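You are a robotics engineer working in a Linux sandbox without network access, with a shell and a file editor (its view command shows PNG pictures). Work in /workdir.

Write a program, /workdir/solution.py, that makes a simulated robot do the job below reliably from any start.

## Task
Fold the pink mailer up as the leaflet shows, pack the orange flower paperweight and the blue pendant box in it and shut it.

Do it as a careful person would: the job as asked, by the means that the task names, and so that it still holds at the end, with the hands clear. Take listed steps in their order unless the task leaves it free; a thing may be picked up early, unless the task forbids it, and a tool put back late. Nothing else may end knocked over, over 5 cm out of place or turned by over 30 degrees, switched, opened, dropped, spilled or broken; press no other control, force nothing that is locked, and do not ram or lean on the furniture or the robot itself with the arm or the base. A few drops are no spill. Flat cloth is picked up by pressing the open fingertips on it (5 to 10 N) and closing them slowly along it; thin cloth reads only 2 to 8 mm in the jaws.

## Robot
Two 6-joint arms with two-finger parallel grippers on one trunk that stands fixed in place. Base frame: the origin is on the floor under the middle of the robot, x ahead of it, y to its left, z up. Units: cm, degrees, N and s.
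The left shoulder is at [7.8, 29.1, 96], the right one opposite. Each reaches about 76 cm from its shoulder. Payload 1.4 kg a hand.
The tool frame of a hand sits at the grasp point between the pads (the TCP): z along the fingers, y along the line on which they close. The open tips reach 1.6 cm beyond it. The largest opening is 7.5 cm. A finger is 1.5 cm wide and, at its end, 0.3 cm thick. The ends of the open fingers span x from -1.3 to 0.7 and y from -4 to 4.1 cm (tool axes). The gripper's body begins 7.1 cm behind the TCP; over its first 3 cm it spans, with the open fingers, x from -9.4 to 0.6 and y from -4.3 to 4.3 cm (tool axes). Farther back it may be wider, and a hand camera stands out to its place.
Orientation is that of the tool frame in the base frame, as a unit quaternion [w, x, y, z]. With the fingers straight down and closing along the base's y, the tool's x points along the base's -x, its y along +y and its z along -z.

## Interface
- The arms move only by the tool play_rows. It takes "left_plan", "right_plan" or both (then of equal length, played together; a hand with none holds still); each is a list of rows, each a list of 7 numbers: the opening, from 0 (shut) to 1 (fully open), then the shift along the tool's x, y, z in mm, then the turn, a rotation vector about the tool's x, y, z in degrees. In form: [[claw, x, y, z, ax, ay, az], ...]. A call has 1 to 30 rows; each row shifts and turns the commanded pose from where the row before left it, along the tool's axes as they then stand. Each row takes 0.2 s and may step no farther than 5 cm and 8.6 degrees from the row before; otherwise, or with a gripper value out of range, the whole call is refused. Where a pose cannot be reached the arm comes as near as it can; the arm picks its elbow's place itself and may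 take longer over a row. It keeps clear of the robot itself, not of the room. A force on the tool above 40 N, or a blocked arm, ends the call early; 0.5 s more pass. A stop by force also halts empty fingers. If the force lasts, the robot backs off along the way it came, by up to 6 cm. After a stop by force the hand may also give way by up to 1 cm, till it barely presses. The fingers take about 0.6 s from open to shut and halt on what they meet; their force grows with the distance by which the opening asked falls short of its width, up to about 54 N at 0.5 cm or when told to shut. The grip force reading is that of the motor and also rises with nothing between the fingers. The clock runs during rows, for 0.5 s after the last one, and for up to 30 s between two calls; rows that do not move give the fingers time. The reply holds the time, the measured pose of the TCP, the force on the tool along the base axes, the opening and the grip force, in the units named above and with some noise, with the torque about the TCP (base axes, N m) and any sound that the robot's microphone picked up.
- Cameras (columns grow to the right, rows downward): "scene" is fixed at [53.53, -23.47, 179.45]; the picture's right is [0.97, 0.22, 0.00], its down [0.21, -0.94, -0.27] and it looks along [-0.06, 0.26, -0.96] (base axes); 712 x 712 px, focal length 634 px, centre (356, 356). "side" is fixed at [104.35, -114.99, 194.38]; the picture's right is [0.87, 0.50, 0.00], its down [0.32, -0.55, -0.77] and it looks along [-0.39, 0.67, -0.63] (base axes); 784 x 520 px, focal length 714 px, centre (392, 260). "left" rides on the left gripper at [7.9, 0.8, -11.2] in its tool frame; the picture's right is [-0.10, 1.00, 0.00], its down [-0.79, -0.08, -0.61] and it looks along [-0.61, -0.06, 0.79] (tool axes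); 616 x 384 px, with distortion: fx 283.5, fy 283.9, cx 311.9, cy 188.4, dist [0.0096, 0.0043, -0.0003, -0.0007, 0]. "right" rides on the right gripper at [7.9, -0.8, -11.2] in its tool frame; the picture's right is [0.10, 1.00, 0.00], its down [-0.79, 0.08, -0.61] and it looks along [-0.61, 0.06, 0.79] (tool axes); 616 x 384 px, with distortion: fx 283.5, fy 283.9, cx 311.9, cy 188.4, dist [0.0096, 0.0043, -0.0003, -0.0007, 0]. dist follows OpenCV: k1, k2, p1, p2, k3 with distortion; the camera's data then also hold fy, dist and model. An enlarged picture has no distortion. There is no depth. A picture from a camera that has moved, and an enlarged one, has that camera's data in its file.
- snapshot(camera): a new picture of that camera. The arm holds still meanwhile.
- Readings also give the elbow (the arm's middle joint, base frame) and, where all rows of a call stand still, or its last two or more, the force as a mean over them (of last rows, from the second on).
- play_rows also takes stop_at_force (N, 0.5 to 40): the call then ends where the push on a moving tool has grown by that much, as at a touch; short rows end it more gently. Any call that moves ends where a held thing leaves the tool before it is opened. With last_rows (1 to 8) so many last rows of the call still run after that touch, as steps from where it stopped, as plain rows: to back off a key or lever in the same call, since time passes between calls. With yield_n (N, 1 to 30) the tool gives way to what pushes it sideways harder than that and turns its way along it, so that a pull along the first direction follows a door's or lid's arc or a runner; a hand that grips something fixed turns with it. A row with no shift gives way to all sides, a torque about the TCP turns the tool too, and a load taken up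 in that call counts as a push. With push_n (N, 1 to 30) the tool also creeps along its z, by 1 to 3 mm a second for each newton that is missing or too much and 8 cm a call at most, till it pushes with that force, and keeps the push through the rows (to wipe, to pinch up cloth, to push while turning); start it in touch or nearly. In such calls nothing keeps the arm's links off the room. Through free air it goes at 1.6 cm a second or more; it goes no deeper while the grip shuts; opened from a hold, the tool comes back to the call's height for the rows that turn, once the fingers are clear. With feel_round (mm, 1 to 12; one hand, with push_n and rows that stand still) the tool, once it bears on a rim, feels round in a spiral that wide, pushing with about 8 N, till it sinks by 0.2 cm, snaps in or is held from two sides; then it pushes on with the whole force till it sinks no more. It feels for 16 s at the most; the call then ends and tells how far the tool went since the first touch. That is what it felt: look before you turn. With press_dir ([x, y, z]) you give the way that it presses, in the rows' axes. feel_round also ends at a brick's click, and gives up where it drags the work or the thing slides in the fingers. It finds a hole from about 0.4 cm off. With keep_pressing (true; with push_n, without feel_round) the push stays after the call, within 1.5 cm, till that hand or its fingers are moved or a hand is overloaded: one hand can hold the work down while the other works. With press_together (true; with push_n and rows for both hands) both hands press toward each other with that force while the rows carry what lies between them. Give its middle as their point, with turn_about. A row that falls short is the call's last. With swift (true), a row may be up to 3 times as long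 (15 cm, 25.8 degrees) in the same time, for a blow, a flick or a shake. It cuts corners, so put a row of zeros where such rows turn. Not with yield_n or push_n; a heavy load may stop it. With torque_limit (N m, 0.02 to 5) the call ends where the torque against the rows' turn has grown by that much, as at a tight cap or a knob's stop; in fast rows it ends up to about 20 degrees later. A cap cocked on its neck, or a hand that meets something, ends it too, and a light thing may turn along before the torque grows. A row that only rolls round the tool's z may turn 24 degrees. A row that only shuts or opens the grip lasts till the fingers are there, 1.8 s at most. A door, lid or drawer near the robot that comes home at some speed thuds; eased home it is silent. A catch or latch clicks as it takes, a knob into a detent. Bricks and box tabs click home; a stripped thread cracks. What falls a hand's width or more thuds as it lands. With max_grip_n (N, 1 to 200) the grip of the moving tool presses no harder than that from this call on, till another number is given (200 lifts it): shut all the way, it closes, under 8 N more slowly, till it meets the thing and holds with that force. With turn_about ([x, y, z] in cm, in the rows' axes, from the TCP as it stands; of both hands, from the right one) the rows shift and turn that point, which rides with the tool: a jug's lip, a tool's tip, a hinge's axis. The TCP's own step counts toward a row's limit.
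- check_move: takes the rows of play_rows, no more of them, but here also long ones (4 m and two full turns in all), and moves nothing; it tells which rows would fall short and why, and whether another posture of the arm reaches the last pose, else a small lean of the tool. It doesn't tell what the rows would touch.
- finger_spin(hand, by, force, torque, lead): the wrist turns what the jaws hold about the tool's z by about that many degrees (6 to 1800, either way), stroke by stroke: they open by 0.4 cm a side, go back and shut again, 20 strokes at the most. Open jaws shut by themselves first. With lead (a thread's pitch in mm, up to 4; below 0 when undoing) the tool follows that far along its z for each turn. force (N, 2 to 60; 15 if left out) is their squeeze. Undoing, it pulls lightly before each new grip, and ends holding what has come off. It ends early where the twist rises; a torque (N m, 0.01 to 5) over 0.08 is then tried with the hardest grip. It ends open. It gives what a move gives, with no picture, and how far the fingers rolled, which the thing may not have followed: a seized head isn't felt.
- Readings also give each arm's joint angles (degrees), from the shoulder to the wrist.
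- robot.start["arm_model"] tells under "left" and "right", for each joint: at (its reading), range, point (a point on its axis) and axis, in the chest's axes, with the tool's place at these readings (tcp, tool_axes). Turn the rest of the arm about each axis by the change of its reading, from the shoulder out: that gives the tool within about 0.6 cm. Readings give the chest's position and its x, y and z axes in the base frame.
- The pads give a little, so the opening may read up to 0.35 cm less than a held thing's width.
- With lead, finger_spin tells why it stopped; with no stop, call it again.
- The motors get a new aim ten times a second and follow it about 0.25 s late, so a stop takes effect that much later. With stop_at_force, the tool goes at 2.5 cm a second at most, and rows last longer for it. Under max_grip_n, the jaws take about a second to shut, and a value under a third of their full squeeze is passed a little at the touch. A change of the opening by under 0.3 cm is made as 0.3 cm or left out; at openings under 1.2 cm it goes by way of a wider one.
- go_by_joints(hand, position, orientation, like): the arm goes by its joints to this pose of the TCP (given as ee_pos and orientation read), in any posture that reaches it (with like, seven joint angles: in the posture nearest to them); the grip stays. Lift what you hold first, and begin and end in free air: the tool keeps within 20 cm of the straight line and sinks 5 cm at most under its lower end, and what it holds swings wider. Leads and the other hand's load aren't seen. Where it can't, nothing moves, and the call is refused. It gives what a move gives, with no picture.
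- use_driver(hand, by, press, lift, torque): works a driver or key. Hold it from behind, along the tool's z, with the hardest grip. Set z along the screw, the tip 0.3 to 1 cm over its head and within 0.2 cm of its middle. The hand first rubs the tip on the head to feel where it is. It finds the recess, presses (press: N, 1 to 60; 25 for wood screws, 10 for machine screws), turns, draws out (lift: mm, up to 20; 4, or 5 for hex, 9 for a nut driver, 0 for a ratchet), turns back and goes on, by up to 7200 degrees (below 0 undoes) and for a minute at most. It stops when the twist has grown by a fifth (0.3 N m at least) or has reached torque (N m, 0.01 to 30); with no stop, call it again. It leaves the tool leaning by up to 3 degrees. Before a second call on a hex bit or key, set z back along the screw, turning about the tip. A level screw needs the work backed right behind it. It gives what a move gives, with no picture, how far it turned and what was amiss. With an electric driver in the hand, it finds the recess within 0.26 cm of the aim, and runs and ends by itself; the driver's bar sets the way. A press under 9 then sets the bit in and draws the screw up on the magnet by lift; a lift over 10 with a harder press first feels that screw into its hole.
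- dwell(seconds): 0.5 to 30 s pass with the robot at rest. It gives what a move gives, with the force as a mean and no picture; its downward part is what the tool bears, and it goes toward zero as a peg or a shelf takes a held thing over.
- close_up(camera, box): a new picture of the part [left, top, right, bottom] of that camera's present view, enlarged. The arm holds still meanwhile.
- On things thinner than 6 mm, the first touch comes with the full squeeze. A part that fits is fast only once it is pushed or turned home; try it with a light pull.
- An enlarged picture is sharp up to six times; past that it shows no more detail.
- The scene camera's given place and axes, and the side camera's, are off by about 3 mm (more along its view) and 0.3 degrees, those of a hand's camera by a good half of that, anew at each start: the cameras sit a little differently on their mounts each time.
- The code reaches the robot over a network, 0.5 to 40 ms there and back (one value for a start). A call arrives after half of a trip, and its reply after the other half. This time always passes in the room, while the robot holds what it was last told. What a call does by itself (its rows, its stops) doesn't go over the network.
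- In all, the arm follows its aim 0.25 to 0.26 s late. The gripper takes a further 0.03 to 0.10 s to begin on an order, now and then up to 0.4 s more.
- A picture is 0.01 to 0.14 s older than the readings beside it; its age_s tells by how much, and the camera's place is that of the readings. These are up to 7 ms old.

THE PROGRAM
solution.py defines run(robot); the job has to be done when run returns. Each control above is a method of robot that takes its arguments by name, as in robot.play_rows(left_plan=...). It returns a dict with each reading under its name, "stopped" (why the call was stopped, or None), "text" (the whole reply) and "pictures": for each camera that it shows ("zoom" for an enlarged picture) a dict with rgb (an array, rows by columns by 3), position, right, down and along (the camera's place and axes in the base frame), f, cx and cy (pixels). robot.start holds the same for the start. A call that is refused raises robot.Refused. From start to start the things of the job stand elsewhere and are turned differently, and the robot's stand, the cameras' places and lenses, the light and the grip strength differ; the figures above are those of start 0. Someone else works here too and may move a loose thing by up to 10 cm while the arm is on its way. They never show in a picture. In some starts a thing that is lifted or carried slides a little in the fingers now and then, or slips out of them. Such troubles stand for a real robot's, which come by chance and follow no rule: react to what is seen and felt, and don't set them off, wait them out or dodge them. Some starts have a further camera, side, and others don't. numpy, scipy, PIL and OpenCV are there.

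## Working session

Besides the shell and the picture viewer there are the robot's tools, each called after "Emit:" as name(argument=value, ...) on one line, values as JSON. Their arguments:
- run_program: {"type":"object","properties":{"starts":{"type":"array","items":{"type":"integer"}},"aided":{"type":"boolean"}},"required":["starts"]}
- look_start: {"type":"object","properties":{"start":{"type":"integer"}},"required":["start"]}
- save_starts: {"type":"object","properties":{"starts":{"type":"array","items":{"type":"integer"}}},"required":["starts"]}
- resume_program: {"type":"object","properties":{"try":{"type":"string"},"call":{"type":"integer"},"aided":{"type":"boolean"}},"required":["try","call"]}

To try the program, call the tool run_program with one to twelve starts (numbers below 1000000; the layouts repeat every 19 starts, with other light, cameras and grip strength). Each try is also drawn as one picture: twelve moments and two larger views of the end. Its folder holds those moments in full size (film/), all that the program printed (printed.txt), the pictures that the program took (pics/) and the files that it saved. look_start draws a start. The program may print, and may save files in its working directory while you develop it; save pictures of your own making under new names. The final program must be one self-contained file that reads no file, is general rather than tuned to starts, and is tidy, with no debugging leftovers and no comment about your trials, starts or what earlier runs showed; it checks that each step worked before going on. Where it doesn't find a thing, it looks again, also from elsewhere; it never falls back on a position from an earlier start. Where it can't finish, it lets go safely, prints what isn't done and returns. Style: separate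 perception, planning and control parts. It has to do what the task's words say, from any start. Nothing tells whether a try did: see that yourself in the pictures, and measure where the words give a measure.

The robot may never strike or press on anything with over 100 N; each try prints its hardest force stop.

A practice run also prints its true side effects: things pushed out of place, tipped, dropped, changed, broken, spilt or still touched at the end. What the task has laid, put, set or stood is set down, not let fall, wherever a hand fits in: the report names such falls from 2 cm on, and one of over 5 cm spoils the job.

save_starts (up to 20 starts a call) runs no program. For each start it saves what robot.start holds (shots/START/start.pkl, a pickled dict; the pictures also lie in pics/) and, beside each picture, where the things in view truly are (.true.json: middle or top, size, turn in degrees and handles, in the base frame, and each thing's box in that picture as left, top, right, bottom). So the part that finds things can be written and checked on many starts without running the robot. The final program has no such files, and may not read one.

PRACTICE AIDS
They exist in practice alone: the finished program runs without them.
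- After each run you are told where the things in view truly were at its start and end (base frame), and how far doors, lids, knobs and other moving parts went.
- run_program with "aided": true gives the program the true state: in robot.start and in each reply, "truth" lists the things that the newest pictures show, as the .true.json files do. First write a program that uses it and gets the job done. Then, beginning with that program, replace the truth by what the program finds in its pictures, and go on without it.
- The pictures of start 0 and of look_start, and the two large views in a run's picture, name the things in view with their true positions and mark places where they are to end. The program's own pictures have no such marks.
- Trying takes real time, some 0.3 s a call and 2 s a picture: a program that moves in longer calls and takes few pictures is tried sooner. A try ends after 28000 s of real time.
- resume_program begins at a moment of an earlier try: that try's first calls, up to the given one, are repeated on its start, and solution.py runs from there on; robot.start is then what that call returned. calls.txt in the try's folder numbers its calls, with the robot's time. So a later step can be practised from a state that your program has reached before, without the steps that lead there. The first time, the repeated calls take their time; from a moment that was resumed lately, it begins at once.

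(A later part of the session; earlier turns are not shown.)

```bash
cd /workdir && cat tools/why.py && sed -n 1,60p tools/lib.py && grep -n "def squeeze_flap" -A48 src/f_skills.py
```

```text
"""explains plan costs: from why import *"""
from dry import *
NAMES=['upper']*4+['fore']*7+['wrist']*4+['palm']*11+['stalk']*3+['cam']+['fing%d'%i for i in range(15)]*2
_best=Course.best; LAST={}
def best(self,other=None,start=None):
    r=_best(self,other,start); LAST[id(r[1][0])]=(self,other,r); return r
Course.best=best
_init=Course.__init__
def init(self,scene,*a,**k): _init(self,scene,*a,**k); self.scene=scene
Course.__init__=init
def explain(course,other,r,least=4):
    sc,hand=course.scene,course.hand
    for k,(s,p,b) in enumerate(zip(course.stations,r[1],r[2])):
        q,spare=inverse(hand,p.tip,p.R); sent=sc.misreadings[hand].reading(p.tip,p.R); sent=sent+give(hand,sent,s.strain); near=np.minimum(.12*FROM_TIP,1)
        R={'reach/j%d'%(1+np.minimum(q-JOINT_RANGE[:,0],JOINT_RANGE[:,1]-q).argmin()):(spare-7)/5,'sentj%d'%(1+np.minimum(sent-JOINT_RANGE[:,0],JOINT_RANGE[:,1]-sent).argmin()):(to_limits(sent)-3)/2,'trunk':trunk_clearance(b[0]),'senttrunk':trunk_clearance(b[1])+.5}
        for n,blk in sc.things.items():
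            g=blk.distance(b[0])-RADII-near; g=np.where(FROM_TIP<8,9,g) if n in s.touching else g; R[n+':'+NAMES[g.argmin()]]=g.min()
        for n,d in {'table':b[0][:,2]-TABLE,**(s.mailer or sc.mailer).distances(b[0])}.items():
            d=np.where(FROM_TIP<7,9,d) if n in s.touching else d; g=np.where(FROM_TIP<(2 if s.touching else 0),9,(d-RADII)/np.maximum(near,.3)-.6); R[n+':'+NAMES[g.argmin()]]=g.min()
        if other is not None and not s.alone: R['arms']=arm_clearance(b,other).min()
        like=float(s.liking(p.R[None])[0]); worst=sorted(R.items(),key=lambda x:x[1])[:2]
        if like+sum(tightness(v) for _,v in worst)>least: print(f'    {hand[0]}{k} like {like:.0f}',*[f'{n}={v:.1f}' for n,v in worst if v<1.5])
def why(p,least=4):
    print('  cost',round(p.cost),p.hand)
    for poses in (p.poses,p.hold_poses):
        if poses: c=LAST[id(poses[0])]; print('   ',c[0].hand,round(c[2][0])); explain(*c,least)
def bare(place,folds): return Scene(Mailer(place[:2],place[2],folds),{},Block((-200,-200,-99),(200,200,199)))
F0={FRONT:90,'left front ear':-30,'right front ear':-30,'left back ear':15}
F1={**F0,BACK:42,'left back ear':27,'left inner wall':20,'right inner wall':20}
EARS={f'{s} {e} ear':90 for s in SIDE for e in('front','back')}
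F2={**F1,**EARS}
F3={**F2,BACK:90,**dict(zip(side_flap('right'),ROLLED))}
F4={**F3,**dict(zip(side_flap('left'),ROLLED))}
"""from lib import * : library without the experiment"""
import sys,types,json,pickle,glob,os,time,re
mod=types.ModuleType('sol'); sys.modules['sol']=mod; G=mod.__dict__
for f in 'a_geom b_model b_sight b_things b_eyes c_plan e_steps e_move e_order d_ctrl f_skills g_job dev2'.split():
    p=f'/workdir/src/{f}.py'
    if os.path.exists(p): exec(compile(open(p).read(),p,'exec'),G)
globals().update({k:v for k,v in G.items() if not k.startswith('__')})
def pic(path):
    d=json.load(open(path[:-4]+'.json')); d['rgb']=cv2.imread(path)[...,::-1].copy(); return d
def draw(path,view,m,size=712):
    im=cv2.imread(path); k=size/im.shape[1]; im=cv2.resize(im,None,fx=k,fy=k); e=Edges(m,view,.3)
    for p,w in zip(view.project(rim_points(m,e.which)[0]),e.matches): cv2.circle(im,tuple(np.int32(np.round(p*k*4))),4,(0,255,0) if w>.5 else (255,0,0),-1,cv2.LINE_AA,2)
    return im
def sheet(ims,cols,out='/workdir/pics/m.png'):
    H=max(i.shape[0] for i in ims);W=max(i.shape[1] for i in ims); o=np.zeros((H*((len(ims)-1)//cols+1),W*cols,3),np.uint8)
    for k,i in enumerate(ims): o[k//cols*H:,k%cols*W:][:i.shape[0],:i.shape[1]]=i
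    cv2.imwrite(out,o)
def marked(run,name):
    n,T,_=pickle.loads(zlib.decompress(open(f'/workdir/runs/{run}/mark_{name}.pkl','rb').read())); m=T['pink mailer']
    return Mailer(m['centre'],m['yaw'],{k:t['now'] for k,t in T.items() if 'now' in t})
G['DevJob']=Job
def load(run,call):
    n,T,d=pickle.loads(zlib.decompress(open(f'/workdir/runs/{run}/mark_{call}.pkl','rb').read())); return G['_load'](d,None)
def marks(run): return sorted(int(re.findall(r'mark_(\d+)',f)[0]) for f in glob.glob(f'/workdir/runs/{run}/mark_*'))
210:    def squeeze_flap(self, scene, plan):
211-        hand, poses = plan.hand, plan.poses
212-        if plan.hold:
213-            self.take_hold(scene, plan)
214-        self.approach(scene, hand, poses[0])
215-        self.trim(hand)
216-        self.work(hand, poses[1:plan.shut], step=0.5, max_grip_n=20)
217-        self.steer(hand, poses[plan.shut - 1:plan.shut], 9, tolerance=0.45)
218-        self.work(hand, [poses[plan.shut]] * 3 + poses[plan.shut:plan.held + 1], step=0.6, swing=3, max_grip_n=25)
219-        self.wait(10)
220-        self.work(hand, [pose for pose in poses[plan.held + 1:] for _ in range(2)], max_grip_n=200)
221-        if plan.hold:
222-            self.let_go(self.helper)
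223-
224-    def shut_lid(self, scene, plan):
225-        hand, (above, near, *closing, away) = plan.hand, plan.poses
226-        self.approach(scene, hand, above)
227-        self.trim(hand)
228-        self.move(hand, [near], step=0.6, max_grip_n=25)
229-        self.steer(hand, closing, 9, step=0.4)
230-        self.work(hand, [closing[-1].but(load=-force * Z) for force in (10, 10, 18, 18)])
231-        self.wait(10)
232-        self.work(hand, [closing[-1].but(load=NO_LOAD)] + [away.but(-3.7 * Z)] * 3 + [away], max_grip_n=200)
233-
234-    def crease_top(self, scene, plan, slip):
235-        hand, poses = plan.hand, [pose.but(slip) for pose in plan.creasing]
236-        inward = -scene.mailer.way(outward(hand), 0)
237-        self.travel(scene, hand, poses[0])
238-        self.trim(hand, 0.3, 1)
239-        self.move(hand, poses[1:3], step=1)
240-        self.steer(hand, poses[3:4], 5)
241-        outer, top, inner = side_flap(hand)
242-        slip = self.eyes.slip(scene.mailer.folded({outer: 10, top: 9, inner: 33}))
243-        poses = [pose.but(slip) for pose in poses]
244-        self.steer(hand, poses[4:-1], 5)
245-        presses = [poses[-2].but(load=side * inward - down * Z) for down, side in ((6, 3), (12, 6), (18, 9), (24, 10), (28, 8))]
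246-        self.work(hand, [pose for press in presses for pose in (press, press)] + [poses[-1].but(load=3 * inward - 26 * Z)], share=0.7)
247-        self.wait(10)
248-        last = poses[-1]
249-        self.work(hand, [last, last.but(2 * Z), last.but(3 * Z - 4 * last.R[:, 2])])
250-
251-    def short_of_helper(self, hand, start, goal):
252-        """The pose, as far from one toward another as may be, in which the working arm's wrist just clears the helping one's."""
253-        arm, helper = self.arms[hand], self.arms[self.helper]
254-        poses = [start.toward(goal, share) for share in np.linspace(1, 0.5, 11)]
255-        is_clear = lambda pose: (arm_clearance(arm.sent_balls(pose), helper.sent_balls(self.held)) > -0.9
256-                                 and arm_clearance(arm.balls(pose), helper.balls(self.held)) > -1.6)
257-        return next(filter(is_clear, poses), poses[-1])
258-
```

```bash
cd /workdir && cat tools/log.py | head -40; python3 tools/log.py 106_start108 1031 1067 l | cut -c1-200
```

```text
"""log.py RUN a b [hand]: the calls a..b of a run"""
import sys,pickle,numpy as np
def records(run):
    out=[]
    with open(f'/workdir/runs/{run}/log.pkl','rb') as f:
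        try:
            while True: out.append(pickle.load(f))
        except EOFError: return out
F=lambda v,d=1:','.join(f'{x:.{d}f}' for x in v)
def show(run,a,b,hands=None):
    S=lambda k:''.join(w[0].upper() for w in k.split())
    for r in records(run):
        if not a<=r['n']<=b: continue
        p=r['place']; c,s=np.cos(np.radians(p[2])),np.sin(np.radians(p[2])); A=np.array([[c,-s,0],[s,c,0],[0,0,1]]); o=np.r_[p[:2],74]
        line=f"{r['n']} {'>'.join(r['chain'][-2:])}"
        if 'travel' not in r['chain']:
            for h,x in r['arms'].items():
                if (h+'_plan' in r['kw'] and not hands) or (hands and h[0] in hands):
                    line+=f" |{h[0].upper()} {F((x['tip']-o)@A)} lag {F((x['aim']-x['tip'])@A)} ld {F(x['load'][:3]@A,0)} f {F(-x['force']@A,0)} g {x['gap']:.2f}/{x['grip']:.0f}"
        if r['true']: line+=' || '+F(np.r_[(np.r_[r['true'][0][:2],74]-o)@A,0][:2])+f",{r['true'][0][2]-p[2]:.0f} t{r['true'][2] or 0:.0f} "+' '.join(f'{S(k)}={v:.0f}' for k,v in r['true'][1].items() if abs(v-last.get(k,0))>1.5 and not last.update({k:v}))
        print(line,*[t[:90] for t in r['text'] if not t.startswith('head pan')])
last={}
if __name__=='__main__': show(sys.argv[1],int(sys.argv[2]),int(sys.argv[3]),*sys.argv[4:])
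1031 rest>travel
1032 approach>travel
1034 shut_lid>trim |L 0.5,-3.2,14.6 lag -0.5,0.1,0.2 ld 0,0,0 f -3,-7,-2 g 7.50/0
1035 shut_lid>trim |L -0.2,-3.5,14.2 lag 0.2,0.3,0.6 ld 0,0,0 f -5,-9,-2 g 7.50/0
1036 shut_lid |L -0.0,-3.2,10.1 lag 0.0,0.1,-0.3 ld 0,0,0 f 0,0,-2 g 7.50/0
1037 steer>work |L -0.1,-3.5,9.0 lag 0.1,0.0,0.5 ld 0,0,-2 f -2,-7,-0 g 7.50/0
1038 steer>work |L -0.1,-3.5,9.0 lag 0.1,0.1,0.5 ld 0,-0,-1 f 1,-4,2 g 7.50/0
1039 steer>work |L 0.1,-2.7,9.8 lag -0.1,0.2,-0.3 ld 0,-0,-0 f 3,9,-0 g 5.52/1
1040 steer>work |L 0.1,-2.7,9.7 lag -0.1,0.2,-0.2 ld 0,-0,-1 f 4,8,-1 g 5.52/1
1041 steer>work |L 0.1,-2.4,9.3 lag -0.1,0.4,0.1 ld 0,0,-2 f 3,11,-1 g 4.26/1
1042 steer>work |L 0.0,-2.2,9.3 lag -0.0,0.2,0.1 ld -0,1,-2 f 3,10,-0 g 4.26/0
1043 steer>work |L -0.1,-1.6,9.2 lag 0.1,0.1,0.1 ld -0,1,-2 f -2,1,-4 g 3.36/1
1044 steer>work |L -0.3,-2.5,7.2 lag 0.3,0.3,0.7 ld -0,1,-3 f -2,-6,-2 g 3.36/0
1045 steer>work |L -0.3,-2.5,7.2 lag 0.3,0.3,0.7 ld 0,1,-2 f 1,-2,1 g 3.36/1
1046 steer>work |L -0.2,-2.7,6.3 lag 0.2,-0.1,0.1 ld 0,0,-1 f -2,-7,-0 g 3.65/0
1047 steer>work |L 0.3,-2.2,6.8 lag -0.3,-1.3,-0.6 ld 1,0,-1 f 1,6,-2 g 4.58/1
1048 steer>work |L 0.3,-2.9,6.4 lag -0.3,-0.5,-0.3 ld 0,-1,-2 f 2,3,-3 g 4.58/0
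1049 steer>work |L 0.3,-3.1,6.3 lag -0.3,-0.5,-0.7 ld 0,-1,-3 f 1,7,-6 g 4.56/0
1050 steer>work |L 0.2,-3.2,6.2 lag -0.2,-0.4,-0.6 ld 0,-1,-4 f 0,5,-6 g 4.56/0
1051 steer>work |L 0.2,-3.2,6.2 lag -0.2,-0.4,-0.6 ld -0,-1,-5 f -2,-1,-8 g 4.58/1
1052 steer>work |L 0.2,-3.2,6.1 lag -0.2,-0.3,-0.5 ld -0,-1,-6 f -2,-2,-11 g 4.58/0
1053 shut_lid>work |L 0.3,-3.1,5.7 lag -0.3,-0.5,-0.1 ld 0,0,-18 f -1,2,-20 g 4.54/0
1054 shut_lid>wait |L 0.3,-3.1,5.7 lag -0.3,-0.5,-0.1 ld 0,0,-18 f -1,1,-21 g 4.54/0
1055 shut_lid>work |L -0.1,-4.4,9.3 lag 0.1,-0.5,0.3 ld 0,0,0 f -0,0,4 g 7.46/0
1056 rest>travel
1060 travel
1061 travel
1063 travel
1064 travel
1066 rest>travel
1067 rest>travel
```

```bash
cd /workdir && sed -n 1,209p src/f_skills.py
```

```text
# ============================================================================ control: skills

EMPTY = 0.1  # what shut jaws read with nothing between them
BACK_OFF = -4.5 * Z  # in the hand's axes


class Hands(Body):
    """Carries out plans."""

    def __init__(self, robot):
        super().__init__(robot)
        self.eyes = Eyes(robot, self.arms)
        self.helper, self.held, self.pinching, self.way_back = None, None, False, BACK_OFF
        self.failures = 0  # of the step in hand
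        self.locked = set()  # the sides whose tabs have clicked home

    def approach(self, scene, hand, pose):
        """Brings a hand near the mailer, and makes sure that this hasn't been moved meanwhile."""
        self.travel(scene, hand, pose)
        if self.failures < 3 and not self.helper and not self.eyes.in_place(scene.mailer):
            raise Moved("the mailer isn't where it was")

    def rest(self, scene):
        """Takes both arms out of the way, the upper one first."""
        for hand in sorted(SIDE, key=lambda hand: -self.arms[hand].tip[2]) * 3:
            arm = self.arms[hand]
            try:
                if not arm.at_rest:
                    self.travel(scene, hand, Pose(*forward(hand, REST), FULL_GAP))
                if arm.adrift:
                    self.send_afresh(hand)
            except (Stuck, self.robot.Refused):
                with suppress(Stuck):
                    self.move(hand, [arm.aim.but(3 * Z - 3 * arm.aim.R[:, 2], load=NO_LOAD)], step=1.5)

    def release(self, scene):
        """Frees both hands from whatever they hold or press on, the helping one last."""
        for hand in sorted(SIDE, key=lambda hand: hand == self.helper):
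            arm = self.arms[hand]
            if scene.distance(arm.tip) < 5:
                with suppress(Stuck):
                    self.let_go(hand, min(arm.gap + 3, FULL_GAP))
                    self.move(hand, [arm.aim.but(3 * Z)], step=1.5)
        self.helper = None

    def enter(self, hand, poses, step=1.0):
        """Leads a hand exactly through poses at which it should meet nothing yet."""
        arm = self.arms[hand]
        self.trim(hand, 0.3, 1)
        self.move(hand, [*poses, poses[-1]], step)
        if np.linalg.norm(arm.tip - arm.aim.tip) > 1.8:
            raise Stuck(f"the {hand} hand met something on its way in")
        self.trim(hand, 0.3, 1)

    def pinch(self, hand, force, thickness=CARD):
        """Shuts the jaws on card, and makes sure that they have it."""
        self.set_jaws(hand, 0, force)
        if not EMPTY < self.arms[hand].gap < thickness + 0.5:
            raise Stuck(f"the {hand} hand missed the card")

    def take_hold(self, scene, plan):
        hand, hold, poses = OTHER[plan.hand], plan.hold, plan.hold_poses
        self.approach(scene, hand, poses[0])
        self.helper, self.way_back = hand, (poses[0].tip - poses[1].tip) @ poses[1].R
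        self.enter(hand, poses[1:2], 1.2)
        gap = 0 if hold.pinch else poses[1].gap
        if hold.pinch:
            self.pinch(hand, hold.pinch, hold.thickness)
        turning = [pose.but(gap=0) for pose in poses[2:5] if pose.load.any()]
        self.move(hand, [poses[1].but(gap=gap, load=-hold.press * Z), *turning], step=0.6, swing=3)
        self.held, self.pinching = self.arms[hand].aim, bool(hold.pinch)

    def let_go(self, hand, gap=PINCH_GAP, way=BACK_OFF):
        """Unloads a hand, opens it if it is shut on something, and draws it back."""
        arm = self.arms[hand]
        pose = arm.aim.but(load=NO_LOAD)
        if hand == self.helper:
            self.helper, way = None, self.way_back
        if EMPTY < arm.gap < gap or arm.gap > max(pose.gap, EMPTY) + 0.1:
            self.move(hand, [pose] + [pose.but(gap=gap)] * 3, max_grip_n=200)
            pose = pose.but(gap=gap)
        self.move(hand, [pose, pose.but(pose.R @ way)], step=1.5)

    def work(self, hand, poses, step=1.0, swing=4.0, share=1.0, **options):
        """Moves the working hand, on past stops for card that leaves the jaws, while a helping hand takes up its sideways push."""
        arm = self.arms[hand]
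        for _ in range(4):
            plans = {name: [] for name in (hand, self.helper) if name}
            for pose in poses:
                rows = arm.rows_along([pose], step, swing)
                plans[hand] += rows
                if self.helper:
                    plans[self.helper] += self.rows_to_resist(pose.tip, -share * pose.load[:3] * [1, 1, 0], len(rows))
            if self.play(plans, **options):
                return
            poses = poses[np.argmin([pose.distance(arm.aim.but(gap=arm.gap)) for pose in poses]):]

    def rows_to_resist(self, point, push, count):
        """Rows in which the helping hand builds up a push that acts at a point."""
        helper, held = self.arms[self.helper], self.held
        twist = np.cross(point - held.tip, push) * self.pinching
        loads = np.linspace(helper.aim.load, np.r_[push[:2], held.load[2], twist], count + 1)[1:]
        return [row for load in loads for row in helper.rows_to(held.but(load=load))]

    def steer(self, hand, poses, most, tolerance=0.3, tries=2, step=1.0):
        """Leads the fingertips through poses, pushing harder, up to a limit, where they lag behind."""
        arm, extra = self.arms[hand], np.zeros(3)
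        for pose in poses:
            for _ in range(tries + 2 * (pose is poses[-1])):
                load = pose.load[:3] + extra
                load *= min(1, most / max(np.linalg.norm(load), 1e-6))
                self.work(hand, [pose.but(load=load)], step)
                lag = pose.tip - arm.tip
                extra = load - pose.load[:3] + 0.7 * np.linalg.solve(arm.compliance() + 0.08 * np.eye(3), lag)
                if np.linalg.norm(lag) < tolerance:
                    break

    def slide_in(self, hand, poses, most):
        """Slides the fingertips through poses, easing them off the table where they jam on it; gives the lag that is left."""
        arm, load = self.arms[hand], np.zeros(3)
        self.move(hand, poses, step=0.9)
        for _ in range(5):
            lag = poses[-1].tip - arm.tip
            if np.linalg.norm(lag) < 0.45:
                break
            load += lag * [1.1, 1.1, 2.8]
            load *= min(1, most / np.linalg.norm(load))
            self.work(hand, [poses[-1].but(load=load)])
        return np.linalg.norm(poses[-1].tip - arm.tip)

    def push_along(self, hand, poses, pushes, force, lead=5):
        """Pushes the fingertips along a path, aiming just ahead of them, and harder, up to the given pushes, where they stall."""
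        arm, path = self.arms[hand], finely([pose.but(load=push) for pose, push in zip(poses, pushes)], 0.25)
        tips, last = np.array([pose.tip for pose in path]), len(path) - 1
        at, push, aside, stalls = 0, force, np.zeros(3), 0
        while at < last - 1 and stalls < 6:
            aim = min(at + lead, last)
            way = unit(path[at].load[:3])
            self.work(hand, [path[aim].but(load=push * way + aside)], step=1.3, swing=6)
            now = at + np.linalg.norm(tips[at:aim + 8] - arm.tip, axis=1).argmin()
            off, tangent = tips[now] - arm.tip, unit(tips[min(now + 2, last)] - tips[max(now - 2, 0)])
            aside = 0.7 * aside + 0.5 * np.linalg.solve(arm.compliance() + 0.08 * np.eye(3), off - tangent * (off @ tangent))
            aside /= max(np.linalg.norm(aside) / 2.5, 1)
            push = np.clip(push + 2.2 * (0.8 - min((now - at) / (aim - at), 1.3)), 0, max(np.linalg.norm(path[now].load), 6 + stalls))
            stalls = 0 if now > at + 1 else stalls + 1
            at = now

    def lift_edge(self, scene, plan):
        hand, low = plan.hand, plan.poses[1]
        down = -STRADDLE_PRESS * Z

        def rolled(angle, share=1.0):
            T = turn(plan.along, angle)
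            tip = plan.foot + T @ (low.tip - plan.foot)
            return Pose(tip, T @ low.R, 0, np.r_[down, share * np.cross(plan.foot - tip, down)])

        self.approach(scene, hand, plan.poses[0])
        self.move(hand, [low.but(0.4 * Z), low.but(0.4 * Z)], step=1)
        self.trim(hand)
        self.move(hand, [low.but(load=-4 * Z), low.but(load=down)], step=1)
        self.set_jaws(hand, 0, (16, 19, 14)[self.failures % 3])
        self.move(hand, [rolled(0, share) for share in (0.3, 0.6, 0.8, 1)] + [rolled(angle) for angle in np.arange(2.5, plan.roll + 2.6, 2.5)])
        self.wait(3)
        last, gap = self.arms[hand].aim, min(self.arms[hand].gap + 0.7, FULL_GAP)
        easing = [last.but(gap=gap + share * (FULL_GAP - gap), load=(1 - share) * last.load) for share in (0, 0, 0.15, 0.3, 0.45, 0.6, 0.8, 1)]
        self.move(hand, [*easing, plan.poses[-1].but(gap=FULL_GAP)], step=1.5, max_grip_n=200)

    def sweep(self, scene, plan):
        """Folds a panel well past its place and holds it there, so that it springs back to its place."""
        hand, entry = plan.hand, len(plan.poses) - len(plan.angles)
        self.take_hold(scene, plan)
        self.travel(scene, hand, plan.poses[0])
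        self.trim(hand, 0.3, 1)
        if self.slide_in(hand, plan.poses[1:entry], 2 * plan.force + 2) > 1.6:
            raise Stuck(f"the fingertips didn't get behind the {plan.panel}")
        self.push_along(hand, plan.poses[entry - 1:], plan.pushes[:1] + plan.pushes, plan.force)
        self.wait(10)
        reached = np.argmin([np.linalg.norm(pose.tip - self.arms[hand].tip) for pose in plan.poses[entry:]])
        clear = np.abs(plan.angles - (SPRING_BACK * plan.angles[reached] - 22)).argmin()
        back = plan.poses[entry + clear:entry + max(reached, clear + 1)][::-1]
        self.work(hand, [*back, back[-1].but(-0.5 * unit(plan.pushes[clear]) - 5 * back[-1].R[:, 2])], step=1.5)
        self.let_go(self.helper)

    def turn_pinched(self, hand, poses, grip, swing):
        """Pinches card at the first pose, turns it through the others, holds it there, and lets go of it on the way back."""
        self.pinch(hand, grip)
        turning = [pose.but(gap=0) for pose in poses[1:]]
        self.work(hand, turning, step=0.6, swing=swing)
        self.wait(10)
        self.work(hand, turning[-2:-4:-1], step=0.6, swing=swing)
        self.let_go(hand, poses[0].gap)

    def turn_by_ear(self, scene, plan):
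        self.take_hold(scene, plan)
        for mailer, poses in plan.strokes:
            self.travel(scene.having(mailer), plan.hand, poses[0])
            self.enter(plan.hand, poses[1:3], 0.9)
            self.turn_pinched(plan.hand, poses[2:], 45, 3)
        self.let_go(self.helper)

    def turn_flap(self, scene, plan):
        self.take_hold(scene, plan)
        self.travel(scene, plan.hand, plan.poses[0])
        self.enter(plan.hand, plan.poses[1:2], 1.2)
        self.turn_pinched(plan.hand, plan.poses[1:], 35, 4)
        self.let_go(self.helper)
```

```bash
cd /workdir && python3 tools/brief.py 104_start96 | tail -2 | cut -c1-100; python3 tools/brief.py 104_start98 | awk '/bend the tuck flap/{f=1} f' | cut -c1-150 | head -12; a=$(python3 tools/brief.py 104_start96 | tail -1 | grep -o '@[0-9]*' | tr -d @); python3 tools/log.py 104_start96 $a $((a+24)) l | cut -c1-200
```

```text
tip the lid @702 [l7] => 42.6,12.6,-83 L=30 #718
shut the lid @718 [l0] => 43.2,12.9,-84 L=90 TF=89 ERR [-0.62, 0.17, 0.03] RLW-16 LIW+8 LLW-26 #743
bend the tuck flap @663 mv [ 44 0 -80] (shift5.4) => 43.2,0.0,-80  ERR [-0.02, 0.03, -0.12] RWT+8 LIW+18 #676
mv [ 44 12 -80] (shift3.2) => 44.0,12.1,-80  ERR [-0.04, -0.03, -0.04] RWT+8 LIW+18 #689
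[r77] => 44.1,12.0,-81 TF=44 ERR [-0.02, 0.06, 0.46] RWT+8 LIW+18 #713
tuck flap @713 [l3] => 47.1,12.2,-81 L=15 TF=69 ERR [-0.02, 0.05, 0.75] RWT+8 LIW+18 #731
tip the lid @731 [l7] => 49.1,12.4,-78 L=38 TF=78 ERR [-0.09, 0.01, -0.1] RWT+8 LIW+18 #744
shut the lid @744 [l0] => 49.9,12.8,-73 L=53 TF=59 ERR [-0.53, -0.1, 0.37] TF+13 RWT+9 LIW+18 LLW-27 #776
tip the lid @776 mv [ 53.93 -0.03 -83.96] (shift205.0) mv [ 53.93 -0.03 -83.96] (shift205.0) [l75] => 55.2,13.9,-71 TF=74 ERR [-0.13, -0.0, 0.3] RWT+9
shut the lid @792 [l1] => 55.4,14.4,-69 TF=57 ERR [-0.14, -0.01, 0.27] RWT+9 LIW+18 #820
tip the lid @820 mv [ 53.93 -0.03 -83.96] (shift204.8) mv [ 53.93 -0.03 -83.96] (shift204.8) [l70] => 61.0,16.0,-68 TF=72 ERR [-0.06, 0.06, 0.05] RWT+
tip the lid @836 mv [ 44 12 -80] (shift222.2) mv [ 44 12 -80] (shift222.2) !!the arms can't get at it => 61.0,16.0,-68  ERR [-0.07, 0.06, 0.02] RWT+9 
shut the lid @839 mv [ 44 12 -80] (shift221.9) mv [ 44 12 -80] (shift221.9) [l107] => 60.8,16.5,-66 TF=57 ERR [-0.06, 0.01, 0.11] RWT+9 LIW+18 #868
tip the lid @868 mv [ 44 12 -80] (shift222.7) mv [ 44 12 -80] (shift222.7) !!the arms can't get at it => 60.8,16.5,-66  ERR [-0.06, 0.01, 0.11] RWT+9 
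719 approach>travel
721 shut_lid>trim |L 0.6,-1.4,15.9 lag -0.6,-0.4,0.0 ld 0,0,0 f 2,2,3 g 7.50/0
722 shut_lid>trim |L -0.0,-1.6,15.8 lag 0.0,-0.2,0.1 ld 0,0,0 f -5,-5,-1 g 7.50/0
723 shut_lid |L -0.1,-1.8,11.0 lag 0.1,0.1,-0.1 ld 0,0,0 f 0,0,-3 g 7.50/0
724 steer>work |L -0.1,-3.2,9.2 lag 0.1,-0.2,0.3 ld 0,0,-2 f -4,-6,-2 g 7.50/0
725 steer>work |L -0.1,-3.4,9.2 lag 0.1,-0.0,0.3 ld 0,-0,-1 f -2,-5,1 g 7.50/0
726 steer>work |L -0.0,-3.0,9.6 lag 0.0,0.5,-0.1 ld 0,-0,-0 f 4,7,-1 g 5.53/1
727 steer>work |L -0.0,-2.9,9.6 lag 0.0,0.4,-0.1 ld 0,0,-1 f 5,8,-2 g 5.53/0
728 steer>work |L -0.0,-2.2,9.5 lag 0.0,0.3,-0.1 ld 0,0,-2 f 4,6,-3 g 4.16/1
729 steer>work |L -0.0,-2.2,9.5 lag 0.0,0.3,-0.0 ld 0,1,-2 f 4,7,-2 g 4.15/0
730 steer>work |L -0.0,-1.3,9.5 lag 0.0,-0.2,-0.2 ld -0,1,-3 f -1,0,-5 g 3.20/2
731 steer>work |L -0.1,-1.9,7.8 lag 0.1,-0.3,0.2 ld 0,1,-4 f -4,-5,-2 g 3.29/4
732 steer>work |L -0.0,-1.9,7.7 lag 0.0,-0.3,0.2 ld 0,0,-3 f -4,-5,-1 g 3.30/4
733 steer>work |L 0.0,-2.4,6.3 lag -0.0,-0.4,0.1 ld 0,-0,-3 f -3,-5,-1 g 3.66/3
734 steer>work |L -0.0,-2.5,6.3 lag 0.0,-0.2,0.2 ld 0,-1,-3 f -3,-6,-2 g 3.66/3
735 steer>work |L -0.1,-3.3,6.2 lag 0.1,-0.2,0.0 ld 0,-1,-2 f 4,4,-3 g 4.56/1
736 steer>work |L -0.0,-3.4,5.7 lag 0.0,-0.1,-0.0 ld 1,-1,-3 f 4,4,-3 g 4.56/0
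737 shut_lid>work |L 0.0,-3.4,5.0 lag -0.0,-0.1,0.6 ld 0,0,-18 f -4,-2,-19 g 4.55/0
738 shut_lid>wait |L 0.0,-3.4,5.0 lag -0.0,-0.1,0.6 ld 0,0,-18 f -2,-1,-19 g 4.55/0
739 shut_lid>work |L -0.2,-4.8,9.4 lag 0.2,-0.1,0.2 ld 0,0,0 f 0,0,3 g 7.35/0
740 rest>travel
```

```bash
cd /workdir && ls runs/106_start108/pics | tail -32; ls runs/106_start108/film
```

```text
951_zoom.json
951_zoom.png
960_zoom.json
960_zoom.png
961_zoom.json
961_zoom.png
962_zoom.json
962_zoom.png
965_zoom.json
965_zoom.png
974_zoom.json
974_zoom.png
975_zoom.json
975_zoom.png
976_zoom.json
976_zoom.png
978_zoom.json
978_zoom.png
986_zoom.json
986_zoom.png
987_zoom.json
987_zoom.png
988_zoom.json
988_zoom.png
990_zoom.json
990_zoom.png
995_zoom.json
995_zoom.png
996_zoom.json
996_zoom.png
997_zoom.json
997_zoom.png
00_0s.png
01_66s.png
02_147s.png
03_282s.png
04_519s.png
05_642s.png
06_952s.png
07_1185s.png
08_1544s.png
09_1825s.png
10_2044s.png
11_2164s.png
```

```bash
cd /workdir && python3 tools/brief.py 106_start110 | cut -c1-240 | head -40; grep -i -n "board" runs/106_start110/printed.txt | head
```

```text
=> 30.5,13.3,-18 #58
lift front wall @58 [l0] => 30.9,14.1,-18 FW=19 #73
lift front wall @73 [l0] => 30.9,14.6,-18 FW=34 #88
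front wall @88 [r9] => 31.2,14.4,-18 FW=94 RFE=-39 LFE=-39 #123
raise the edge of a back ear @123 mv [ 28.65 16.76 -95.36] (shift0.3) => 26.7,17.3,-60 #136
(drag8.2) => 29.1,16.8,-89 #147
(shift1.8) => 28.9,16.8,-95 #161
[l51] => 28.7,15.9,-96 LBE=17 #176
back wall @176 mv [ 30.16 13.93 -99.47] (shift0.8) => 30.2,13.9,-99 #190
[l45] => 29.5,13.9,-101 LBE=32 BW=26 #225
back wall @225 [l28] => 29.3,13.7,-102 BW=36 #248
back wall @248 mv [ 36 21 -70] (shift0.3) => 31.4,21.5,-94 #261
(shift0.1) => 36.2,21.0,-70 #275
[l27] => 36.0,20.7,-71 BW=41 #299
lift left inner wall @299 [l9] => 36.3,20.4,-70 LIW=22 ERR [-0.27, 0.01, -0.51] LIW-8 #314
lift right inner wall @314 [l2] => 35.7,21.1,-70 RIW=20 #329
left front ear @329 [l21] => 35.6,21.1,-70 FW=87 LFE=91 #363
right front ear @363 [r14] => 36.1,21.3,-70 FW=84 RFE=96 #396
right back ear @396 [r22] => 36.3,21.2,-70 RBE=88 #427
left back ear @427 [l7] => 36.4,21.2,-70 LBE=88 #457
roll in the right side @457 mv [ 41 17 -74] (shift0.1) => 40.9,16.9,-74 BW=40 #471
mv [ 41 17 -74] [r86] <537 ['heard: click']> => 40.1,17.4,-74 FW=88 BW=87 RFE=89 RIW=98 LFE=88 ROW=90 RWT=81 #548
roll in the left side @548 [l26] <602 ['heard: click']> => 40.4,17.1,-74 LIW=98 LOW=90 LWT=81 #613
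[l8] => 40.0,17.4,-76 #635
[r10] => 39.8,16.9,-74 #657
bend the left lid wing @659 [l15] => 39.7,16.8,-74 LLW=63 #683
left lid wing @683 [l5] => 39.5,16.8,-74 LLW=89 #704
bend the right lid wing @704 mv [ 38 12 -88] (shift0.1) => 38.0,12.1,-87 #717
[r22] => 37.9,12.2,-87 RLW=63 #740
right lid wing @740 [r16] => 37.7,12.3,-88 RLW=90 #765
bend the tuck flap @765 mv [ 44 12 -80] (shift2.5) => 44.5,11.9,-80 #778
[r20] => 44.5,12.2,-81 TF=46 #802
tuck flap @802 [l20] <818 ['stopped in row 4 (left hand): the held thing left the tool; the commanded pose is now the measured one']> => 44.4,12.4,-80 TF=78 #830
tip the lid @830 [l9] <842 ['stopped in row 1 (left hand): the held thing left the tool; the commanded pose is now the measured one']> => 44.2,11.5,-82 L=30 #849
shut the lid @849 [l0] => 44.8,11.9,-81 L=91 TF=89 ERR [-0.32, -0.02, -0.62] TF+22 RLW-16 LLW-24 #874
```

```bash
cd /workdir && python3 tools/brief.py 106_start101 | cut -c1-330 | head -40; cat src/dev4.py
```

```text
=> 38.7,16.0,-102  ERR [0.9, 0.09, -0.64] #58
lift front wall @58 [r8] => 38.3,16.0,-103 FW=3 ERR [0.89, 0.16, 0.17] #73
lift front wall @73 [r7] => 38.5,16.0,-103 FW=19 ERR [0.85, 0.16, 0.19] #88
front wall @88 [l30] => 38.6,16.0,-103 FW=92 RFE=-33 LFE=-29 ERR [0.88, 0.17, -0.39] #124
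raise the edge of a back ear @124 [l23] => 38.7,16.7,-103 RBE=19 ERR [0.84, 0.15, -0.39] #139
back wall @139 [r18] => 38.6,16.7,-104 RBE=26 BW=44 ERR [0.91, 0.09, -0.04] #172
lift left inner wall @172 [l3] => 38.7,16.1,-103 LIW=21 ERR [0.86, 0.09, -0.5] #187
lift right inner wall @187 [l3] => 39.0,16.7,-104 RIW=22 ERR [0.95, 0.09, 0.19] #202
left front ear @202 [l3] => 39.1,16.7,-104 FW=86 LFE=90 ERR [0.85, 0.14, 0.29] #234
right front ear @234 mv [ 43 17 -82] (shift0.1) => 42.1,17.0,-82  ERR [0.88, 0.07, -0.15] #248
[r4] => 42.1,17.0,-83 RFE=89 ERR [0.9, 0.1, 0.04] #282
right back ear @282 [r8] => 42.1,17.0,-83 BW=38 RBE=88 ERR [0.92, 0.08, 0.05] #309
left back ear @309 [l16] => 42.0,17.0,-83 LBE=91 ERR [0.91, 0.07, -0.14] #342
roll in the right side @342 mv [ 43 23 -82] (shift0.1) => 41.8,22.6,-82  ERR [0.87, 0.13, -0.41] #356
[r26] <398 ['stopped in row 2 (right hand): the held thing left the tool; the commanded pose is now the measured one'> => 40.2,20.4,-84 FW=91 BW=48 RIW=42 LFE=85 ROW=42 RWT=13 ERR [0.83, 0.12, -0.05] #457
roll in the right side @457 mv [ 46.13 21. -75.49] (shift0.1) => 45.4,20.8,-76 RWT=7 ERR [0.77, 0.12, 0.11] #471
mv [ 43.19 25.74 -77.52] (shift0.1) => 42.1,25.7,-77  ERR [0.84, 0.11, -0.51] #483
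[r29] => 42.3,19.5,-65 ROW=52 RWT=23 RIW=62 LFE=82 ERR [0.77, 0.06, -0.54] ROW-14 RWT+20 RIW-26 #569
roll in the right side @569 mv [ 43 23 -82] (shift0.1) => 42.0,22.7,-82 ROW=41 RWT=15 ERR [0.86, 0.08, -0.24] RWT+28 RIW-24 #583
[r17] <619 ['right short: row 1 (row 1: the arm would meet the other arm; short by 0.9 cm and 1.0 degrees)']> !!an arm fell short <625 ['left short: row 2 (row 2: the arm would meet the other arm; short by 1.5 cm and 0.0 degrees)']> => 41.0,22.7,-82 BW=49 ROW=52 RWT=23 RIW=72 LFE=78 ERR [0.81, 0.15, -0.54] RFE-8 RWT+23 RIW-20 #6
roll in the right side @636 [r21] <671 ['left short: row 1 (row 1: the arm would meet the other arm; short by 1.9 cm and 2.0 degrees)']> !!an arm fell short <677 ['left short: row 2 (row 2: the arm would meet the other arm; short by 0.7 cm and 0.0 degrees)']> => 39.7,22.9,-83 LFE=73 ERR [0.87, 0.14, -0.05] RFE-21 RWT+18 RIW-15 #
roll in the right side @684 mv [ 45 20 -82] (shift0.1) => 44.4,19.9,-82  ERR [0.8, 0.16, -0.03] RFE-21 RWT+18 RIW-15 #697
[r20] => 43.7,14.9,-72  ERR [0.78, 0.11, -0.35] ROW-11 RWT+9 RIW-24 #764
roll in the right side @764 mv [ 43 20 -82] (shift0.1) => 42.0,19.8,-82 ROW=42 RWT=16 RIW=64 ERR [0.88, 0.1, 0.07] RWT+16 RIW-14 #776
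[r26] <799 ['stopped in row 2 (right hand): the held thing left the tool; the commanded pose is now the measured one'> <802 ['stopped in row 2 (right hand): the held thing left the tool; the commanded pose is now the measured one'> <804 ['stopped in row 1 (right hand): the held thing left the tool; the commanded pose is now the 
 !!STUCK failed to roll in the right side

import time as _time
def mark(job,name):
    r=job.hands.robot
    open(f'mark_{r.n}.pkl','wb').write(zlib.compress(pickle.dumps((r.n,r.T,_dump(job))))); print('MARK',r.n,name,'stage',job.at,'t',r.t,'real %.0f'%(_time.time()-T0))
T0=_time.time()
class Enough(Exception): pass
class DevJob(Job):
    def look(s,doubtful=()):
        t0=_time.process_time(); s.guess=(s.mailer,list(doubtful)); Job.look(s,doubtful); m=s.mailer; T=s.hands.robot.T
        print('LOOK',m.place,short(m.folds),'cpu %.1f'%(_time.process_time()-t0))
        if 'pink mailer' in T:
            t=true_mailer(s.hands.robot); print('TRUE',t.place,short(t.folds),'| err',m.place-t.place,short({k:m.folds[k]-v for k,v in t.folds.items() if abs(m.folds[k]-v)>3}))
        mark(s,'')
        s.looks=getattr(s,'looks',0)+1
        if s.looks>=LOOKS: raise Enough
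    def get_ready(s):
        Job.get_ready(s)
        if TOUCH: touch_test(s)
    def make_room(s,planner,fav,e=False):
        p=Job.make_room(s,planner,fav,e); print('  plan',p.hand,round(p.cost)); return p
    def move_mailer(s,goal): print('  move to',goal); Job.move_mailer(s,goal)
    def attempt(s,step,e=False): print('STEP',step.name,'call',s.hands.robot.n); Job.attempt(s,step,e)
def spy(cls,name,show):
    f=getattr(cls,name) if not isinstance(cls,dict) else cls[name]
    def g(*a,**k):
        t=_time.process_time(); r=f(*a,**k); print('  ',name,show(a,r),'cpu %.1f'%(_time.process_time()-t)); return r
    cls.__setitem__(name,g) if isinstance(cls,dict) else setattr(cls,name,g)
spy(Eyes,'calibrate',lambda a,r:np.round(np.median(r),2))
spy(globals(),'plan_move',lambda a,r:(r.end,r.hand,round(r.cost,1),[(p[1].tip-a[0].mailer.origin)@a[0].mailer.axes for p in(r.poses,r.hold_poses) if p]))
#lambda a,r:(a[1][-1],round(r.cost,1),[(p[1].tip-a[0].mailer.origin)@a[0].mailer.axes for p in(r.poses,r.hold_poses) if p]))
#lambda a,r:(a[1][-1],r.hand,round(r.cost,1)))
spy(globals(),'find_place',lambda a,r:r)
def _inp(self,mailer):
    view=self.view_of(mailer); seen=fit_place(view,mailer); print('   in_place',seen.place-mailer.place,'%.2f %d'%agreement(view,seen)); self.view_of=lambda m:view
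    r=_inp0(self,mailer); del self.view_of; return r
_inp0=Eyes.in_place; Eyes.in_place=_inp
QUIET=True; TRACE=(); TOUCH=False
_note=Body.note
def _logged(s,reading):
    _note(s,reading); r=s.robot; n,kw=r.n,r.kw
    if not hasattr(r,'T'): return reading
    f=sys._getframe(1); chain=[]; m=None
    while f:
        chain.append(f.f_code.co_name)
        if isinstance(f.f_locals.get('self'),Job) and f.f_locals['self'].scene: m=f.f_locals['self'].mailer
        f=f.f_back
    chain=[c for c in chain[::-1] if hasattr(Hands,c) and c not in('play','move')]
    true=None
    if set(chain)&set(TRACE) and 'travel' not in chain:
        s.eyes.as_given(TRACE_CAM,m.at(0,4,3),20 if TRACE_CAM=='scene' else 0) if TRACE_CAM in s.eyes.lenses else r.close_up(camera='side',box=side_box(r,m))
        if 'pink mailer' in r.T: t=true_mailer(r); true=(t.place,t.folds,r.T['pink mailer'].get('tilt'))
    rec=dict(n=n,t=r.t,kw=kw,chain=chain,place=m and m.place,true=true,text=[l[:160] for l in reading['text'].split('\n') if not l.startswith(('left_','right_','chest','time_s','left joints','right joints','stops so far'))],
        arms={h:dict(tip=a.tip,R=a.pose[1],aim=a.aim.tip,aimR=a.aim.R,load=a.aim.load,agap=a.aim.gap,gap=a.gap,grip=a.grip,force=a.force,q=a.read_joints) for h,a in s.arms.items()})
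    with open('log.pkl','ab') as out: pickle.dump(rec,out)
    return reading
Body.note=_logged
TRACE_CAM='scene'
def side_box(r,m):
    p=SIDE_CAM; d=m.at(0,3,3)-p['position']; z=d@p['along']; u=np.array([p['cx']+p['f']*(d@p['right'])/z,p['cy']+p['f']*(d@p['down'])/z]); k=20*p['f']/z
    return [int(x) for x in (*(u-k),*(u+k))]
LOOKS,UNTIL,FROM=999,99,None
def prepare(job): pass
def run(robot):
    global SIDE_CAM; SIDE_CAM=robot.start.get('pictures',{}).get('side')
    global STATE
    if STATES:
        now={t['name'].replace('pink mailer ',''):t for t in robot.start.get('truth',[])}
        def far(S):
            T=pickle.loads(zlib.decompress(base64.b64decode(S)))[1]
            return sum(np.abs(np.subtract(t.get('centre',0),T[k].get('centre',0))).sum()+abs(t.get('now',0)-T[k].get('now',0)) for k,t in now.items() if k in T)
        STATE=min(STATES,key=far)
    if STATE: job=restore(robot); job.looks=0
    else: job=DevJob(Counted(robot)); job.at=0
    if FROM is not None: job.at=FROM
    if SIDE_CAM is None: SIDE_CAM=getattr(job,'side_cam',None)
    if SIDE_CAM: job.side_cam={k:v for k,v in SIDE_CAM.items() if k!='rgb'}
    try:
        prepare(job)
        for k,(name,stage) in enumerate(job.stages()):
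            if job.at<=k<=UNTIL: job.at=k; print('STAGE',name); stage()
    except Stuck as e: print('STUCK',e); job.hands.release(job.scene)
    except Enough: pass
    if not STATE and QUIET: print('\n'*40)
def touch_test(job):
    H=job.hands; m=job.mailer
    for hand in SIDE:
        for lean in (0,35):
            p=m.at(0,8,CARD); lk=lambda R:((angle_between(-R[...,2],Z)-lean)/6)**2
            plan=plan_alone(job.scene,hand,[Station(on_face(p,Z,2.5),lk,touching=tuple(PANELS)),Station(on_face(p,Z),lk,touching=tuple(PANELS),steady=50)])
            if plan.cost>FAIR: continue
            H.travel(job.scene,hand,plan.poses[0]); a=H.arms[hand]; low=plan.poses[1]; H.move(hand,[low.but(.5*Z)]*2,step=.8); H.trim(hand); z=[]
            for f in (3,6): H.move(hand,[low.but(load=-f*Z)]*3,step=.4); z.append(a.tip[2]-low.tip[2])
            print('TOUCH',hand,angle_between(-low.R[:,2],Z).round(),np.array(z),(a.tip-low.tip)[:2]); H.move(hand,[low,plan.poses[0]])
        H.rest(job.scene)
```

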